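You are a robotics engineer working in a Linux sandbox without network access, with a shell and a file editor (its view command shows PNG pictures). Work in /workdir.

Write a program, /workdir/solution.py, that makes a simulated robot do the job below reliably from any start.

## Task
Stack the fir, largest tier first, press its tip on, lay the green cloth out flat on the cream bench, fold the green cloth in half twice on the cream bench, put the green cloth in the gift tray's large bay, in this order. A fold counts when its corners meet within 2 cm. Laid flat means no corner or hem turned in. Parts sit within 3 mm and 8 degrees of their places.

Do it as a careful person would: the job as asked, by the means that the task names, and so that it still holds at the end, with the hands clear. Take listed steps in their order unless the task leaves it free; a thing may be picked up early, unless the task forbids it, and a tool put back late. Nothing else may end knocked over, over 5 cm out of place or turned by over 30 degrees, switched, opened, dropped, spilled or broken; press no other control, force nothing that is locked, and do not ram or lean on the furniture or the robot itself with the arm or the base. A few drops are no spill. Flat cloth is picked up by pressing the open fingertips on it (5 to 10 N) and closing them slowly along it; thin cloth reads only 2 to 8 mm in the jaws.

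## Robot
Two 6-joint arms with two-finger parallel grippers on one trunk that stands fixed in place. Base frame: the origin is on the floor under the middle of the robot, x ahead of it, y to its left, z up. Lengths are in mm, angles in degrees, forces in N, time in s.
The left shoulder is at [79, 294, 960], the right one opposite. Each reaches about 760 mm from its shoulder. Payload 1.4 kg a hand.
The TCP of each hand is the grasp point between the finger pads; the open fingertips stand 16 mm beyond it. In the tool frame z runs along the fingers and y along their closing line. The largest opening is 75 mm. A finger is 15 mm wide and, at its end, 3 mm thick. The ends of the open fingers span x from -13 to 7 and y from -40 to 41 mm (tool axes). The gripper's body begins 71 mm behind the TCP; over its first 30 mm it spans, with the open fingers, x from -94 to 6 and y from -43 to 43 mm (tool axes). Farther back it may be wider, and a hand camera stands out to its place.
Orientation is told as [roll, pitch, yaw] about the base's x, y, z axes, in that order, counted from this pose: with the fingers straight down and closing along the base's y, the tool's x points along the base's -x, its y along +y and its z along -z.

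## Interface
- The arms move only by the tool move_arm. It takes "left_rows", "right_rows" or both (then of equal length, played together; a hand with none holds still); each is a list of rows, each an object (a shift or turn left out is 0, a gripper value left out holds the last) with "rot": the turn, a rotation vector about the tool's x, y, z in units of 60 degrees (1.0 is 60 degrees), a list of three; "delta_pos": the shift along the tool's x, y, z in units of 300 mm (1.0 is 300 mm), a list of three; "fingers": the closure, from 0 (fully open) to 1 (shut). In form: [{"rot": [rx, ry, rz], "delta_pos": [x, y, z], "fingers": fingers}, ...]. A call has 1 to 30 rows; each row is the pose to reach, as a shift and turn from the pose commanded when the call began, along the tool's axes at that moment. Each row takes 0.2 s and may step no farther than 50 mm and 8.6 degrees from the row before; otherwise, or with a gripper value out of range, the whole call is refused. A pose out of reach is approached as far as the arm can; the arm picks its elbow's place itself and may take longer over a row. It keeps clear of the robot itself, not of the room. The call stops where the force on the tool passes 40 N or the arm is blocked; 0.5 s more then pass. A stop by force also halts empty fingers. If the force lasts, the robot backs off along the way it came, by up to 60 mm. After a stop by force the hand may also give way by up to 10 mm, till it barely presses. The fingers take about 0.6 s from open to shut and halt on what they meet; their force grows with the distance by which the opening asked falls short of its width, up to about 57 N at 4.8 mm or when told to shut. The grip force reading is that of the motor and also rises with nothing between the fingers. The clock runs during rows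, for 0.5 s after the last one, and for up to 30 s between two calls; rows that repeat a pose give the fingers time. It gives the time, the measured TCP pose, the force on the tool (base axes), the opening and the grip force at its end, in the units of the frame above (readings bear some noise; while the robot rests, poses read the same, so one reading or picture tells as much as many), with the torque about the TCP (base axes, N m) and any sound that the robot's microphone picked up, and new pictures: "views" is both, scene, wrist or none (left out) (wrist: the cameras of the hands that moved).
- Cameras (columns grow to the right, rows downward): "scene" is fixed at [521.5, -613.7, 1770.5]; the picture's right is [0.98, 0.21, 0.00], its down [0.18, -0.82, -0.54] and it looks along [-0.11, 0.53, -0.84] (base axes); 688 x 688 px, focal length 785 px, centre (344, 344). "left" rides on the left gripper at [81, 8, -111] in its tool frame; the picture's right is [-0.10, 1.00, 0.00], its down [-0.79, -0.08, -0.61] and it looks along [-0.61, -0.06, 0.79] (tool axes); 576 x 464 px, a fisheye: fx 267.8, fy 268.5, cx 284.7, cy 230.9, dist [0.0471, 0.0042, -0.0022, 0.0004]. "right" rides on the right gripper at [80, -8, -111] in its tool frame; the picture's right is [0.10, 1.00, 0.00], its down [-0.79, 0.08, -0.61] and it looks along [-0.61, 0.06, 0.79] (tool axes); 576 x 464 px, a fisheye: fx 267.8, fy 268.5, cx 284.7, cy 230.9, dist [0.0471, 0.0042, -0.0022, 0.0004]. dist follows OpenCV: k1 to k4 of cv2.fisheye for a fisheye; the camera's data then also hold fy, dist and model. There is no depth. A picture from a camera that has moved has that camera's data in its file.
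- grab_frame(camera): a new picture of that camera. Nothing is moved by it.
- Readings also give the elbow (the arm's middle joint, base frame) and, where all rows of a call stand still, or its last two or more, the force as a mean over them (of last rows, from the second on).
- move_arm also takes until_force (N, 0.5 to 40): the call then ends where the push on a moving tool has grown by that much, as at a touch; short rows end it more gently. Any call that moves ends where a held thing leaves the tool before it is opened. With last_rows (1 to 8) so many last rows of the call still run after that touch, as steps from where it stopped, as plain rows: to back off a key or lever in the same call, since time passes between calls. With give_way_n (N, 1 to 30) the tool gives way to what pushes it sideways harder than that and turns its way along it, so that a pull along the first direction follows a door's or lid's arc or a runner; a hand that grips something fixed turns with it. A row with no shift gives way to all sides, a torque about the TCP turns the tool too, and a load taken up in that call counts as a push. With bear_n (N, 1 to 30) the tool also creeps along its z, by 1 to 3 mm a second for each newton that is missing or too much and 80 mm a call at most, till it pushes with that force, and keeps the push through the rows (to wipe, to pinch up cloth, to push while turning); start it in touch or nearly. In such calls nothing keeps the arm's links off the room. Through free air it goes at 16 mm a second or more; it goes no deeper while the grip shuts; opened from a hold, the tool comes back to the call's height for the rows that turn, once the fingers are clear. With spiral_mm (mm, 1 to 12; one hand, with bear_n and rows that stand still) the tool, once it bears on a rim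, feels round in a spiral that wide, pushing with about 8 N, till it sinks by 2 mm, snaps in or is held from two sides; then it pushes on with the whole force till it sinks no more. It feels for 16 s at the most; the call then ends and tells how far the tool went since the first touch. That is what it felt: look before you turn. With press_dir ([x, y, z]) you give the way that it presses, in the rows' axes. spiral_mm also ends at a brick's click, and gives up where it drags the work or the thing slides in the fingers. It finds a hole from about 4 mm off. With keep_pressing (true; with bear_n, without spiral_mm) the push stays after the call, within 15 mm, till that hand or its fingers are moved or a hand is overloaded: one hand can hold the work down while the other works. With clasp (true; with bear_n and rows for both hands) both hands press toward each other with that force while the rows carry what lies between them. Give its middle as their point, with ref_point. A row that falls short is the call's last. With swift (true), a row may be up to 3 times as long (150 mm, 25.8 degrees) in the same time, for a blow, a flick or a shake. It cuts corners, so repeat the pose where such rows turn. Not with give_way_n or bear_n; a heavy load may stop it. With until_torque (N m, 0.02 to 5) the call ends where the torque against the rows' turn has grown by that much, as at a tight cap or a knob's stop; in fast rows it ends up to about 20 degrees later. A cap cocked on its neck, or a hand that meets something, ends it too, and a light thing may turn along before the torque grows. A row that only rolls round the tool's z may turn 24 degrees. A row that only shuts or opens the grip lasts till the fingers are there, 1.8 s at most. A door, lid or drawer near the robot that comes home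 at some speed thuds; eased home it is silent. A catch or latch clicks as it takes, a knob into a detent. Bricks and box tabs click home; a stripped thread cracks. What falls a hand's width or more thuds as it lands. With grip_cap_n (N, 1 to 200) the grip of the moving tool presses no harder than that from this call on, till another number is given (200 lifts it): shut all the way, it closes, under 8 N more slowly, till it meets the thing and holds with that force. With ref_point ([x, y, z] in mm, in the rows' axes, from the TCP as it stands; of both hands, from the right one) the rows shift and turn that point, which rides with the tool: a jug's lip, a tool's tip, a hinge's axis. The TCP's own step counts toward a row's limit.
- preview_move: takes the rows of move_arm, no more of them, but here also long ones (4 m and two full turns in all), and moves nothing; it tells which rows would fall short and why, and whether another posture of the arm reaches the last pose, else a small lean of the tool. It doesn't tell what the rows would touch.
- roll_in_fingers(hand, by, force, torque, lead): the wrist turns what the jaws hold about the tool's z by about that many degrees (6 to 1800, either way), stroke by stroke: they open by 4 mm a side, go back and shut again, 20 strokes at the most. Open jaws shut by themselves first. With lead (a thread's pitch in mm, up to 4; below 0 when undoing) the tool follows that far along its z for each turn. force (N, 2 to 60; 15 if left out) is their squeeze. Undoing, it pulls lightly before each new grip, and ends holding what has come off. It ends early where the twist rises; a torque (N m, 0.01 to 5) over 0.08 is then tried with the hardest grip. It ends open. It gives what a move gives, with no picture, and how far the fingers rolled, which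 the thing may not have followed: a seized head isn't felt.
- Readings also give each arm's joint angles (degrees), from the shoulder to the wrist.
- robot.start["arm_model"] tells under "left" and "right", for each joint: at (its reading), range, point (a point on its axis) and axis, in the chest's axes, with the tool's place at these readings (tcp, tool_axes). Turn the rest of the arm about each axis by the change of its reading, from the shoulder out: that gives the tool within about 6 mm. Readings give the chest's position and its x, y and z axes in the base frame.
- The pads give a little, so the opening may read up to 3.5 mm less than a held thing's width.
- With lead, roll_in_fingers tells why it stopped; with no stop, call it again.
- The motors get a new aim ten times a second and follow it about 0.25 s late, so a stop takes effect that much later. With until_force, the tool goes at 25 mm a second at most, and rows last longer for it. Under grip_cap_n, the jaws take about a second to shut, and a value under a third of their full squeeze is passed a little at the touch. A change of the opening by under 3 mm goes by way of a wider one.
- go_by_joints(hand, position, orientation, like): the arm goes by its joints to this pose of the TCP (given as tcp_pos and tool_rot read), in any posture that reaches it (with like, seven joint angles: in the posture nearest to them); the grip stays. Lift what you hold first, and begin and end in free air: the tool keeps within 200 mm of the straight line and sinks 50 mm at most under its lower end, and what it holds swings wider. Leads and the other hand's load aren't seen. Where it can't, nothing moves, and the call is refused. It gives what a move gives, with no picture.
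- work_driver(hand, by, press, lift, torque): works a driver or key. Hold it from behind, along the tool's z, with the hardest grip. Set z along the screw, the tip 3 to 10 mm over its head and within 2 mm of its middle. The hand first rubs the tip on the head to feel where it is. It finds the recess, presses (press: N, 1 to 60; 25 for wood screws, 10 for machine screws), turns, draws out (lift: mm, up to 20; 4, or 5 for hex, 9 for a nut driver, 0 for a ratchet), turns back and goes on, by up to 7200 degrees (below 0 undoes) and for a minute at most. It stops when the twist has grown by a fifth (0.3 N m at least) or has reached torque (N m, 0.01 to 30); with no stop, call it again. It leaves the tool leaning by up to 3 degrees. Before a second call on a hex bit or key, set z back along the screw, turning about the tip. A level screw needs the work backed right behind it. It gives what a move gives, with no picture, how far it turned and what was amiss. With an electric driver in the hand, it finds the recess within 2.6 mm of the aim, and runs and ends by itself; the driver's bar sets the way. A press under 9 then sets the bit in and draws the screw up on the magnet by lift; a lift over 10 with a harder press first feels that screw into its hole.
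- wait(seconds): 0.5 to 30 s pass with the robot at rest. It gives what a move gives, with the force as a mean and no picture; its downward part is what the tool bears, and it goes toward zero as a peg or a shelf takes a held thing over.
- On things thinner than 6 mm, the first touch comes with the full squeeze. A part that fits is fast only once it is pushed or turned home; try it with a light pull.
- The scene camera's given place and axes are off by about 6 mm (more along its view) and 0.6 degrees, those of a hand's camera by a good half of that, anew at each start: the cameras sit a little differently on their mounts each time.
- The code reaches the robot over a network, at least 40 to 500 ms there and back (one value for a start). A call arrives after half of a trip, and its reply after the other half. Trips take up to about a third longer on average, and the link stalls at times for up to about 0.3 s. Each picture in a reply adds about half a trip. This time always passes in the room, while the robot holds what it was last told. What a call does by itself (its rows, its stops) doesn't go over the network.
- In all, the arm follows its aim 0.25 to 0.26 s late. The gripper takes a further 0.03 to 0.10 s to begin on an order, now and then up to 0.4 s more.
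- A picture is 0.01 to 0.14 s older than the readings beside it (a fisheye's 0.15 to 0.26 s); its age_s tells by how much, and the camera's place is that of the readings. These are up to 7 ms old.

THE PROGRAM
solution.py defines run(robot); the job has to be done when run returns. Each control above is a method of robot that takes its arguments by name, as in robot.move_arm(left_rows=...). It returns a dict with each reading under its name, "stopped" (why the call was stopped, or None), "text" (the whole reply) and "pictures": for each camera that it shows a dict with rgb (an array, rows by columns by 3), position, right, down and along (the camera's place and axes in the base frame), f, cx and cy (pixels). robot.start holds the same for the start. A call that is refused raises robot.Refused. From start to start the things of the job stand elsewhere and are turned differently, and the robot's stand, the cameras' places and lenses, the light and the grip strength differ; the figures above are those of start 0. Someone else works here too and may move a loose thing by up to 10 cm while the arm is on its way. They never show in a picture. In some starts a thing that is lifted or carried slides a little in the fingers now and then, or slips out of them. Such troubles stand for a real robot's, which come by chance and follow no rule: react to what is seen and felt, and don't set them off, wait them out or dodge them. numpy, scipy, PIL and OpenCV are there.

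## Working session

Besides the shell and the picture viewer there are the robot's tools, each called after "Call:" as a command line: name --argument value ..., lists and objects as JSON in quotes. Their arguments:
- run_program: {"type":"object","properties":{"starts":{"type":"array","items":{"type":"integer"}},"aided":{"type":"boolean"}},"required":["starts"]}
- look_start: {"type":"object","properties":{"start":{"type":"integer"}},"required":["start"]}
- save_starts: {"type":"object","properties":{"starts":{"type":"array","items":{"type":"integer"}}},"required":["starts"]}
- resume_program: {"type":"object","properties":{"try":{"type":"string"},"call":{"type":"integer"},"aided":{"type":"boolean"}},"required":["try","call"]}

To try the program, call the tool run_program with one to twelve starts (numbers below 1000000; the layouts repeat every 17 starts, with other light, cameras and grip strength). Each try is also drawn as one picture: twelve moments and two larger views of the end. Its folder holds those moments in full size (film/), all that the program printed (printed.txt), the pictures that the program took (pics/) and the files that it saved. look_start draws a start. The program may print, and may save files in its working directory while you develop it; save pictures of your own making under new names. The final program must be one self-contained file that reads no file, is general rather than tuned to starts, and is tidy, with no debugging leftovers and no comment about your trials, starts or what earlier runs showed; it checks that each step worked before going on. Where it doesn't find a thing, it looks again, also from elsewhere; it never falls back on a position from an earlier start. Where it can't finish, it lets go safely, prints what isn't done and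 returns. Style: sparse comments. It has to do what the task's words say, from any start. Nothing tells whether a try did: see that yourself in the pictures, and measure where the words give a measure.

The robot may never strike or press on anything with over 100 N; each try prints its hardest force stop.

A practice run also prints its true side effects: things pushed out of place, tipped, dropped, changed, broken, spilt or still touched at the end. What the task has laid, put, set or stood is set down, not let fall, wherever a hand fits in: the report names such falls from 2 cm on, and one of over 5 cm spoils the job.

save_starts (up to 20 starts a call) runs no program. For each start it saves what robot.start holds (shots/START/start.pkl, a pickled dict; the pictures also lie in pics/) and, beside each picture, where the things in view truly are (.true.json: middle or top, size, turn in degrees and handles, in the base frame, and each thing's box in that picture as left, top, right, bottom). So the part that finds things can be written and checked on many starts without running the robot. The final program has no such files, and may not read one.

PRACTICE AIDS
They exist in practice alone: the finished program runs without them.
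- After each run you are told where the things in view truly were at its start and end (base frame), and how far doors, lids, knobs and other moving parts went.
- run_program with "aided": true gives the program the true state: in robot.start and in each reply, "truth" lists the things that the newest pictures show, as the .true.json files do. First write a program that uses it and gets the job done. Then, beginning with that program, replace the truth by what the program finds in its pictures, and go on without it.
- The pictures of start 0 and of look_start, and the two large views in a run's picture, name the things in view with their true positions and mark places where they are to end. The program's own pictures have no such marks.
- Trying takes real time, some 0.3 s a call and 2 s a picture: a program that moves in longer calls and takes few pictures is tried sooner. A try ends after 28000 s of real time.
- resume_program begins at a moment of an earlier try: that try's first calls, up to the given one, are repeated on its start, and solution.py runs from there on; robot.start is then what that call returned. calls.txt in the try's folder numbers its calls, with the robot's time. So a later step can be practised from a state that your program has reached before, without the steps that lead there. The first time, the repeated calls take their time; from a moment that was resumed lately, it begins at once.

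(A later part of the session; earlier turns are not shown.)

```bash
cd /workdir && ls src dev | head -150 && wc -l src/*
```

```text
dev:
a.jpg
an1.py
an10.py
an11.py
an12.py
an13.py
an14.py
an15.py
an16.py
an17.py
an18.py
an19.py
an2.py
an20.py
an21.py
an22.py
an3.py
an4.py
an5.py
an6.py
an7.py
an8.py
an9.py
base0.py
blob.py
build.sh
common.py
devtail.py
e.py
e1.py
e2.py
e3.py
ed.py
film.py
fits3.pkl
last.sh
lib.py
m0.jpg
m1.jpg
m2.jpg
o1.txt
o2.txt
pnp.py
rep.py
sheet.py
src_v1
src_v10
src_v11
src_v12
src_v13
src_v14
src_v15
src_v2
src_v3
src_v4
src_v5
src_v6
src_v7
src_v8
src_v9
stage.py
state.py
t.py
t10.py
t11.py
t12.py
t13.py
t14.py
t15.py
t16.py
t17.py
t18.py
t19.py
t2.py
t20.py
t21.py
t22.py
t23.py
t24.py
t25.py
t26.py
t27.py
t3.py
t4.py
t5.py
t6.py
t7.py
t8.py
t9.py
t_room.py
th_003_start0_left.pkl
th_003_start0_right.pkl
views3.pkl
x1.py
x10.py
x11.py
x12.py
x13.py
x14.py
x15.py
x16.py
x17.py
x18.py
x2.py
x3.py
x4.py
x5.py
x6.py
x7.py
x8.py
x9.py
xl2.py
xlib.py
xv.py

src:
a_geometry.py
b_vision.py
c_arm.py
d_cell.py
e_fir.py
f_shape.py
g_strokes.py
h_cloth.py
z_main.py
   120 src/a_geometry.py
   244 src/b_vision.py
   238 src/c_arm.py
   290 src/d_cell.py
   599 src/e_fir.py
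   126 src/f_shape.py
   174 src/g_strokes.py
   440 src/h_cloth.py
    28 src/z_main.py
  2259 total
```

```bash
cd /workdir && cat src/h_cloth.py
```

```text
# --------------------------------------------------------------- the cloth

NEAREST = 214.0  # the least x at which the fingers clear the robot's platform
OVERHANG = 29.0
NIP_OFF_EDGE = 8.0
NIP_OFF_HEM = 50.0
CREASE_BITE = 18.0
CREASE_SLANT = 12.0  # with more, the hand's camera would brush the fir


class Cloth:
    """Flattens the cloth, folds it twice and lays it into the tray."""

    def __init__(self, cell):
        self.cell = cell
        self.size, self.height = CLOTH_SIZE, 1.0
        self.sheet = self.doubted = None

    def note(self, views, expected):
        """Take the cloth's shape from some views. Returns the points of its outline where it is hidden, or None."""
        outline = find_outline(views, self.cell.bench, BENCH_Z + self.height)
        if outline is None:
            return None
        beyond = at(outline + 5 * outward_normals(outline), BENCH_Z + self.height)
        hidden = np.all([view.sample(view.blind, beyond) for view in views], 0)
        self.sheet = Sheet(outline, ~hidden & self.cell.on_bench(outline, 3 + self.height), self.size, expected)
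        seen(self, views[-1]); say('hidden', hidden.sum())  #dev
        return outline[hidden]

    def look(self, expected=None):
        """Find the cloth with the scene camera or, once it is thick, from straight above. The hands look at what stays hidden."""
        cell = self.cell
        points = cell.bench_points() if expected is None else at(
            place(expected, grid(-self.size / 2 - 45, self.size / 2 + 60, 30).reshape(-1, 2)), BENCH_Z)
        views = [cell.peer(expected) if self.height > 5 else cell.overlook(points)]
        hidden = self.note(views, expected)
        for spot in place(cell.bench, [[-50, 250], [-50, 0], [0, -280]]):
            if hidden is not None and len(hidden) < min(10 * self.height, 22):
                return
            views.append(cell.peer(spot if hidden is None else hidden[cdist(hidden, hidden).sum(1).argmin()]))
            say('NOTE peer')  #dev
            hidden = self.note(views, expected)
        if hidden is None:
            raise Failed('the cloth was not found')

    def still_there(self, view):
        """Whether a hand's view has the cloth where it was. A doubt that a fresh look did not bear out is dropped."""
        middle = self.sheet.frame[:2]
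        there = self.sheet.shows_in(view) or self.doubted is not None and norm(middle - self.doubted) < 6
        self.doubted = None if there else middle
        return there

    def has_room(self, frame, size, margin):
        """Whether a flat sheet would lie on the bench, clear of the tray."""
        hems = place(frame, sides(box(size), 40, 0)[0])
        return (self.cell.on_bench(hems, margin).all()
                and (np.abs(local(self.cell.tray, hems)) - TRAY_SIZE / 2).max(1).min() > margin + 18)

    def places(self, ideal, middle, size):
        """A few frames near an ideal one from which a sheet, its middle so far along, has room."""
        shifts = np.array([[x, y, yaw] for x in range(-40, 101, 10) for y in range(-120, 201, 20) for yaw in (-12, 0, 12)], float)
        found = []
        for frame in ideal + shifts[np.argsort(norm(shifts * [1, 0.5, 3]))]:
            if all(norm((frame - other) * [1, 0.6, 2.5]) > 28 for other in found) and self.has_room(ahead(frame, middle), size, 20):
                found.append(frame)
        return found[:10]

    def flatten(self):
        self.cell.note_tray(self.cell.overlook(self.cell.bench_points()))
        self.look()
        before = np.inf
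        for attempt in range(10):
            depth, normal = self.sheet.flap()
            lack = self.size - self.sheet.measured
            if depth < 14 + 2 * np.clip(attempt - 2, 0, 4):
                if lack.max() < 12:
                    return
                # A whole hem is turned in. Of the two that it may be, the farther one was not draped last.
                normal = heading(wrap(self.sheet.frame[2] + 90 * lack.argmax(), 180))
            if attempt < 9:
                step('d')  #dev
                self.drape(normal, shake=depth > max(0.6 * before, 40) and normal[0] < -0.6)
            before = depth
        raise Failed('the cloth does not lie flat')

    def drape(self, normal, shake):
        """Let one side hang over the near edge, held by two fingers, so that it falls open, and draw it up again."""
        cell = self.cell
        edge = cell.bench[0] - BENCH_SIZE[0] / 2
        yaw = wrap(bearing(-normal))
        yaw -= np.clip(yaw, -12, 12)
        for attempt, offset in enumerate((0, 0, -30, 30, 0, -60)):
            frame, size, corners = self.sheet.facing(yaw)
            spots, yaw = self.sheet.spots(24, 5), frame[2]
            pins = spots[cdist(corners[1:3], spots).argmin(1)]
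            hold = np.array([*pins.mean(0), yaw + wrap(bearing(pins[1] - pins[0]) - 90 - yaw)])
            front, side = local(frame, hold)
            spread = np.clip(size[1] + 2 - norm(corners[2] - corners[1]), 0, 16) * unit(pins - hold[:2]) / 2
            ways = None
            for y in (125, 150, 100, 175, 70) if abs(hold[2]) < 20 + 3 * attempt else ():
                frames = stages(hold, np.array([max(edge + 22, NEAREST), y + side, 0.0]),
                                np.array([max(edge + 20, 255) + size[0] / 2 + front, y + side, hold[2] - yaw]))
                ways = finger_ways(cell, carried(pins, frames) + np.linspace(0, spread, len(frames), axis=1))
                say('drape', hold, y, spread[0], bool(ways))  #dev
                if ways:
                    break
            if not ways:
                yaw += self.shift(hold, np.array([edge - local(hold, self.sheet.outline)[:, 0].min() + 5, 125 + offset + side, 0.0]))
            elif self.tow(ways, frames, 10, frames[:, 0].argmin(), shake):
                return
        raise Failed('the hands cannot take hold of the cloth')

    def shift(self, frame, goal):
        """Slide the cloth under a finger or two, so that a frame on it comes nearer to a goal. Returns the turn made."""
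        cell, sheet = self.cell, self.sheet
        mass, ring = sheet.spots(0, 30), sheet.outline - 28 * outward_normals(sheet.outline)
        spots = sheet.spots(22, 8)
        spots = spots[np.unique(cdist(np.vstack([sheet.corners, ring[::35]]), spots).argmin(1))]
        start = np.array([*mass.mean(0), frame[2]])
        end = np.array([*place(goal, local(frame, start)), goal[2]])
        most = np.clip(end[2] - start[2], -95, 95)
        for count, share, swing in ((2, most / (end[2] - start[2] + 1e-9) if abs(most) > 10 else 1, most), (2, 1, most / 2), (1, 1, 0)):
            frames = stages(start, start + [*share * (end - start)[:2], swing])
            tracks = [track for track in carried(spots, frames) if cell.on_bench(track, 15).all() and track[:, 0].min() > NEAREST]
            moved = carried(mass, frames)
            options = sorted((option for option in itertools.combinations(tracks, count) if count == 1 or norm(option[0][0] - option[1][0]) > 130),
                             key=lambda option: strain(moved, option))
            for option in options[:40]:
                ways = finger_ways(cell, option)
                if ways:
                    say('shift', frames[0], frames[-1], [local(sheet.frame, t[0]) for t in option], 'strain', round(strain(moved, option)), round(strain(moved, options[0])))  #dev
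                    return swing * self.tow(ways, frames, 7)
        raise Failed('the cloth is out of reach')

    def tow(self, ways, frames, force, halt=0, shake=False):
        """Move the cloth through some frames under the shut fingers, and look at it. Tells whether it was there."""
        expected = self.sheet.frame
        there = self.approach({hand: (*way[0], 0) for hand, way in ways.items()})
        if there:
            reached = frames[self.slide(ways, force, halt, shake)]
            self.leave(ways)
            expected = np.array([*place(reached, local(frames[0], expected)), expected[2] + reached[2] - frames[0][2]])
        self.look(expected)
        return there

    def slide(self, ways, force, halt, shake):
        """Bear on the cloth along some ways, with a halt or a shake at one pose. Returns the index of the pose reached."""
        aims = self.cell.press({hand: way[0] for hand, way in ways.items()}, force)
        offsets = {hand: aims[hand][0] - way[0][0] for hand, way in ways.items()}
        last = min(map(len, ways.values())) - 1
        for k, end in itertools.pairwise([*range(0, halt, 3), *range(halt, last, 3), last]):
            if shake and k == halt:
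                say('NOTE shake')  #dev
                self.cell.drive({hand: [(hand.aim[0] + [x, 0, 0], hand.aim[1], 0) for x in [70, 70, 0, 0] * 3 + [0] * 4]
                                 for hand in ways}, swift=True)
            legs = {hand: way[k:end + 1] for hand, way in ways.items()}
            if not self.proceed({hand: [hand.pushing(p + offsets[hand], R, force, unit(p - q)) for (q, _), (p, R) in zip(leg, leg[1:])]
                                 for hand, leg in legs.items()}, step=15, rest=2):
                return k + 1
            lags = {hand: leg[-1][0] - hand.pose[0] for hand, leg in legs.items()}
            say('   lags', list(lags.values()))  #dev
            for hand, lag in lags.items():
                # Too much push does no harm, too little loses the cloth. A finger that has lost it drags on the bench.
                lack = 0.35 * (force - hand.force[2]) + 0.3 * (lag[2] + offsets[hand][2])
                level = offsets[hand] + 0.5 * (lag - np.mean(list(lags.values()), 0) * (len(lags) - 1))
                offsets[hand] = at(np.clip(level, -12, 12), offsets[hand][2] - np.clip(lack, -0.3 if hand.force[2] < force + 10 else -1.5, 2.5))
                if norm(lag) > 24:
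                    offsets[hand] = HOVER * UP
        return -1

    def fold_hanging(self):
        """Lift the cloth by the line of the crease, so that the halves hang together, and lay it on its side."""
        for force in (9, 10, 11, 12, 13):
            frame, (length, width), corners = self.sheet.facing(0)
            folded, ends = np.array([length / 2, width]), corners.reshape(2, 2, 2).mean(1)
            start = np.array([*ends.mean(0), bearing(ends[1] - ends[0]) - 90])
            goals = self.places(np.array([360, frame[1], 0]), length / 4 - 10, folded)
            plan = length < width and plan_hoist(self.cell, along(*ends[::-1], 999, 22), start, goals, length / 2 - 15)
            if not plan:
                goal = self.places(np.array([420, 0, 0]), 0, sorted(self.size))[0]
                self.shift(frame, goal + [0, 0, np.copysign(90, frame[2]) * (length > width)])
            elif not self.pinch(plan[0], force):
                self.look(self.sheet.frame)
                if self.sheet.flap()[0] > 25:
                    self.flatten()
            else:
                crease = self.carry(*plan[1])
                self.size, self.height = folded, 3.0
                self.look(ahead([*crease, 0], length / 4 - 10))
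                self.check_fold()
                return
        raise Failed('the hands cannot take hold of the cloth')

    def check_fold(self):
        """Layers that are askew or fall short show as an outline of the wrong size or with a corner missing."""
        say('NOTE', 'chk%+d%+d,%d' % (*(self.sheet.measured - self.size), self.sheet.flap()[0]))  #dev
        if np.abs(self.sheet.measured - self.size).max() > 28 or self.sheet.flap()[0] > 40:
            raise Failed('the corners of the fold do not meet')
        self.size = self.sheet.size = self.sheet.measured

    def off_edge(self, point):
        """How far a point is beyond the bench's left edge."""
        return local(self.cell.bench, point)[1] - BENCH_SIZE[1] / 2

    def edge_grip(self, spot, yaw):
        """Position, slope and slant for the left hand where a line from a spot crosses the left edge, or None."""
        cell = self.cell
        p = at(spot + (self.off_edge(spot) - NIP_OFF_EDGE) * heading(yaw), BENCH_Z + 1)
        for slope, slant in itertools.product((20, 26, 32), (45, 52, 38)):
            R = bite(-90, slope, slant)
            balls = hand_balls(p, R, 60)
            if (all(slack('left', *cell.left.as_read(q, R)) > 3 and cell.clearance(cell.left, q, R, 60, alone=True) > 3
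                    for q in (p, p + 30 * UP, at(p - 55 * R[:, 2], p[2])))
                    and block_gap(balls[norm(balls[:, :3] - p) > 45], (cell.bench, BENCH_SIZE, 0, BENCH_Z)) > 2):
                return p, slope, slant
        return None

    def push(self, finger, goal):
        """Slide and turn the cloth under one finger, from one frame to another."""
        frames = stages(finger, (finger + 3 * goal) / 4, goal)
        ways = finger_ways(self.cell, [frames[:, :2]], frames[:, 2] - finger[2])
        say('push', finger, goal, bool(ways))  #dev
        if not ways:
            raise Failed('the cloth is out of reach')
        return self.tow(ways, frames, 5)

    def clamp(self, hand, tip, R, least):
        """Bring the upper finger down on the lower one, which stays at a point. Tells whether flat layers are held."""
        self.proceed({hand: [jaw_pose(tip, R, gap) for gap in np.linspace(hand.gap, 0, int(hand.gap / 5) + 1)[1:]]}, rest=3)
        say('PINCH', [hand.width]); wrist(self.cell, hand, 'in')  #dev
        return least < hand.width < 6

    def nip(self, p, R):
        """Scoop up what hangs over the edge with the left hand's lower finger, and clamp it."""
        cell, hand = self.cell, self.cell.left

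        def way(*places):
            return [jaw_pose(p - at(out * unit(R[:2, 2]), -rise), R, 60) for out, rise in places]

        cell.travel(hand, *way((45, 40))[0], views='wrist')
        view = cell.glance(hand)
        stash(cell, 'edge', view)  #dev
        if not self.still_there(view):
            return False
        cell.follow({hand: way((62, 0), (55, -33), (3, -33))}, step=14, rest=1)
        cell.follow({hand: way((4, -20), (10, -9), (10, 1), (0, 1))}, step=7, rest=1)
        wrist(cell, hand, 'in')  #dev
        if self.clamp(hand, p + 2 * UP, R, 1.5):
            return True
        cell.follow({hand: way((0, 1), (3, -33), (55, -33), (55, 50))}, step=7)
        return False

    def take_end(self):
        """Slide the strip's left end out over the bench's edge and take both its layers."""
        for attempt in range(12):
            frame, _, corners = self.sheet.facing(-90)
            hem, across = unit(corners[3] - corners[2]), -NIP_OFF_HEM * perp(heading(frame[2]))
            if self.off_edge(corners[3]) < -5 or not attempt:
                length = norm(corners[3] - corners[2])
            spot = corners[2] + length * hem + across
            grip, short = self.edge_grip(spot, frame[2]), OVERHANG - self.off_edge(spot)
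            say('edge', spot, frame, length, round(short), grip)  #dev
            if abs(frame[2] + 90) > 10 or not grip:
                self.shift(frame, np.array([440, min(frame[1], 150), -90]))
            elif abs(short) > 3 + attempt / 4:
                # A long tow straightens the strip, so it is measured again before its end goes out of sight.
                finger = ahead(frame, max(OVERHANG, OVERHANG - short) + 22 - length / 2)
                self.push(finger, finger + [0, short - OVERHANG - 14 if short > 75 else short + np.sign(short), 0])
            elif self.nip(grip[0], bite(-90, *grip[1:])):
                return *grip, local(frame, grip[0]) - local(frame, spot) - [0, NIP_OFF_HEM]
            else:
                self.look(self.sheet.frame)
        raise Failed('the cloth cannot be taken at the edge')

    def fold_over(self):
        """Take the strip's left end and lay it on its right end."""
        hand = self.cell.left
        p, slope, slant, (inward, aside) = self.take_end()
        frame, size, corners = self.sheet.facing(-90)
        yaw = frame[2]
        q = at(place([*corners[2], yaw], [2 - inward, aside - 2]), p[2])
        forward, span = unit(q - p), norm(q - p)
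        say('grip', inward, aside, q)  #dev
        knots = [(p + 0.13 * span * forward + 0.15 * span * UP, slope + 20), ((p + q) / 2 + 0.42 * span * UP, 90)]
        knots += [(q + a * forward + b * UP, angle) for a, b, angle in ((-27, 75, 130), (-5, 45, 140), (0, 14, 145))]
        way = [(spot, bite(yaw, angle, slant - 90 - yaw)) for spot, angle in knots]
        self.proceed({hand: way}, step=10, rest=2)
        q, R = way[-1]
        wrist(self.cell, hand, 'down')  #dev
        self.let_go(hand, [(q + a * forward + b * UP, R) for a, b in ((0, 4), (20, 6), (42, 10), (50, 70))], 16)
        self.size, self.height = size * [0.5, 1] - [5, 0], 9.0
        self.look(ahead([*corners[1:3].mean(0), yaw], -self.size[0] / 2))
        self.check_fold()

    def let_go(self, hand, way, gap):
        """Open the jaws a little and draw them out from under the cloth."""
        self.proceed({hand: [(*pose, gap) for pose in tilted_way(hand, way)]}, step=10)

    def swing_round(self, frame, goals):
        """Draw the packet round to one of some goals under a finger, set where the bench's friction does not twist it."""
        mass, spots = self.sheet.spots(0, 15), self.sheet.spots(26, 8)
        crushing = np.maximum(45 - self.size[0] / 2 - local(frame, spots)[:, 0], 0)
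        options = []
        for goal in goals:
            frames = arc(frame, goal)
            drag = unit(carried(mass, frames[:2])[:, 1] - mass)
            torque = np.abs(dot(mass - spots[:, None], perp(drag)).mean(1))
            cost = torque + crushing - 0.2 * (spots - mass.mean(0)) @ unit(drag.mean(0)) + 0.1 * norm(goal - goals.mean(0))
            options.append((cost.min(), spots[cost.argmin()], frames))
        for cost, spot, frames in sorted(options, key=lambda option: option[0]):
            ways = finger_ways(self.cell, [carried(spot, frames)], frames[:, 2] - frame[2])
            if ways:
                say('swing', frame, frames[-1], local(frame, spot), round(cost), [h.side for h in ways])  #dev
                return (frames[-1, 2] - frame[2]) * self.tow(ways, frames, 5)
        raise Failed('the cloth is out of reach')

    @staticmethod
    def crease_way(nose, slope):
        return [jaw_pose(at(ahead(nose, s), BENCH_Z + 3), bite(nose[2], slope, CREASE_SLANT, 90), 45) for s in (-16, CREASE_BITE)]

    def take_crease(self, nose, slope):
        """Slide the right hand's lower finger under the bulge of the second crease, and clamp it."""
        cell, hand = self.cell, self.cell.right
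        first, last = self.crease_way(nose, slope)
        if not self.approach({hand: first}):
            return False
        offset = (cell.press({hand: first[:2]}, 2)[hand][0] - first[0]) * UP
        self.proceed({hand: [(p + offset, R) for p, R, _ in (first, first, last)]}, step=3, rest=2)
        if self.clamp(hand, at(ahead(nose, CREASE_BITE), BENCH_Z + 5) + offset, last[1], 1.8 if slope < 40 else 1.1):
            return True
        cell.follow({hand: [last, first, (first[0] + HOVER * UP, first[1])]}, step=7)
        return False

    def haul(self, nose, slope, bay):
        """Draw the packet low over the rim, so that it never hangs, and let go of it on the bay's floor."""
        hand = self.cell.right
        start, aside = local(bay, hand.pose[0])
        rim, end = BAY_SIZE / 2, CREASE_BITE - self.size[0] / 2 - 9
        way = []
        for s in np.linspace(start, end, 21)[1:]:
            share = np.interp(s, [rim, start], [0, 1])
            z = np.interp(s, [end, end + 40, rim - 50, rim + 30, start - 30, start], [19, 39, 52, 52, 22, 5])
            way.append((at(place(bay, [s, share ** 2 * (aside + 24) - 24]), BENCH_Z + z),
                        bite(bay[2] + share * (nose[2] - bay[2]), np.interp(s, [end, end + 60, start - 80, start], [66, 60, 60, slope]), CREASE_SLANT, 90)))
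        way = tilted_way(hand, way)
        self.proceed({hand: way}, step=12, rest=2)
        self.let_go(hand, [(at(ahead(bay, end - back), BENCH_Z + z), way[-1][1]) for back, z in ((0, 22), (13, 39), (25, 63), (30, 100))], 24)

    def pack(self):
        """Turn the packet's second crease toward the tray, take it there and draw it into the large bay."""
        cell = self.cell
        bay, yaw, slope = np.array([*place(cell.tray, BAY_CENTRE), cell.tray[2] + 90]), -90.0, 32.0
        yaw, slope = VAR.get('pack', (yaw, slope))  #dev
        for _ in range(10):
            say('NOTE', 'bay%d' % np.abs(local(bay, self.sheet.outline)).max())  #dev
            if np.abs(local(bay, self.sheet.outline)).max() < BAY_SIZE / 2 + 7:
                return self.check_fold()
            frame, _, corners = self.sheet.facing(yaw)
            # Toward the first crease the bulge's inner loop lies close to its outer one.
            nose, yaw = at(corners[[0, 3]].mean(0) - min(slope - 12, 32) * perp(heading(frame[2])), frame[2]), frame[2]
            distance, aside = local(bay, nose)
            say('nose', nose, distance, aside)  #dev
            if distance < 30:
                self.push(ahead(nose, 45), at(place(bay, [40 - self.size[0] / 2, -24]), bay[2]))
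            elif not (abs(yaw - bay[2]) < 20 and distance > 190 and abs(aside + 20) < 70
                      and all(cell.right.reaches(*pose[:2]) and cell.clearance(cell.right, *pose, alone=True) > 8 for pose in self.crease_way(nose, slope))):
                halfway = abs(yaw - bay[2]) > 110
                spots = place(bay, grid([350, -50], [451, 31], 20).reshape(-1, 2) + [60 * halfway, 0])
                yaw += self.swing_round(frame, at(spots, bay[2] + halfway * (yaw - bay[2]) / 2))
            elif self.take_crease(nose, slope):
                self.haul(nose, slope, bay)
                self.look(bay)
            else:
                # Steeper jaws reach farther over the bulge.
                slope = min(slope + 12, 66)
                self.look(self.sheet.frame)
        raise Failed('the cloth is not in the bay')

    def approach(self, poses):
        """Bring the hands over some poses (position, rotation, gap). Tells whether they see the cloth where it was."""
        cell = self.cell
        cell.make_way(cell.other(next(iter(poses))))
        for hand, (p, R, gap) in poses.items():
            cell.warm_up(hand)
            if not cell.travel(hand, p + HOVER * UP, R, gap, views='wrist'):
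                return False
            view = cell.glance(hand)
            stash(cell, 'hover', view, outline=self.sheet.outline, gripper=np.packbits(view.gripper))  #dev
            if not self.still_there(view):
                return False
        return True

    def leave(self, hands):
        self.cell.follow({hand: tilted_way(hand, [(at(hand.pose[0], BENCH_Z + z), hand.pose[1]) for z in (5, 20, 35, 50)])[1:]
                          for hand in hands}, step=16)

    def pinch(self, poses, force):
        """Gather a ridge of cloth in each hand."""
        if not self.approach({hand: (*pose, PINCH_GAP) for hand, pose in poses.items()}):
            return False
        aims = self.cell.press(poses, force)
        # Unless both fingertips bear alike, one drags the cloth along and the ridge forms off the middle.
        for _ in range(5):
            torques = {hand: hand.torque @ R[:, 0] for hand, (_, R) in aims.items()}
            say('   torques', np.array(list(torques.values())) * 100)  #dev
            if max(map(abs, torques.values())) < 0.08:
                break
            aims = {hand: (p, R @ turn([2.5 * torques[hand], 0, 0])) for hand, (p, R) in aims.items()}
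            self.cell.follow({hand: [hand.pushing(*pose, force)] for hand, pose in aims.items()}, rest=2)
        # The hands draw apart a little, so that the ridge between them forms taut and straight.
        middle = np.mean([p for p, _ in poses.values()], 0)
        self.proceed({hand: [(*hand.pushing(p + 3 * t * unit(p - middle), R, force), (1 - t) * PINCH_GAP) for t in np.arange(1, 9) / 8]
                      for hand, (p, R) in aims.items()}, rest=1)
        say('PINCH', [hand.width for hand in poses])  #dev
        if all(hand.width > HELD_WIDTH for hand in poses):
            return True
        self.proceed({hand: [(p + 5 * UP, R), (p + 5 * UP, R, 25)] for hand, (p, R) in poses.items()}, rest=1)
        self.leave(poses)
        return False

    def proceed(self, ways, **options):
        """Follow some ways, going on after a stop or two. Tells whether the hands got to their ends."""
        for _ in range(3):
            if self.cell.follow(ways, **options):
                return True
            done = np.argmin(np.sum([[norm(p - hand.pose[0]) + sum(abs(g - hand.width) for g in gap) for p, _, *gap in way]
                                     for hand, way in ways.items()], 0))
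            ways = {hand: way[min(done + 1, len(way) - 1):] for hand, way in ways.items()}
        return False

    def carry(self, up, down, away):
        """Hoist the pinched cloth, lay it down and let go. Returns where its crease lies."""
        self.proceed(up, step=24, rest=2)
        self.proceed(down, step=16, rest=1)
        ends = {hand: way[-1] for hand, way in down.items()}
        self.proceed({hand: [(p + (2 + 8 * abs(R[2, 1])) * UP, R, 16)] for hand, (p, R) in ends.items()}, rest=2)
        self.proceed(away, step=10)
        return np.mean([p[:2] for p, _ in ends.values()], 0)
```

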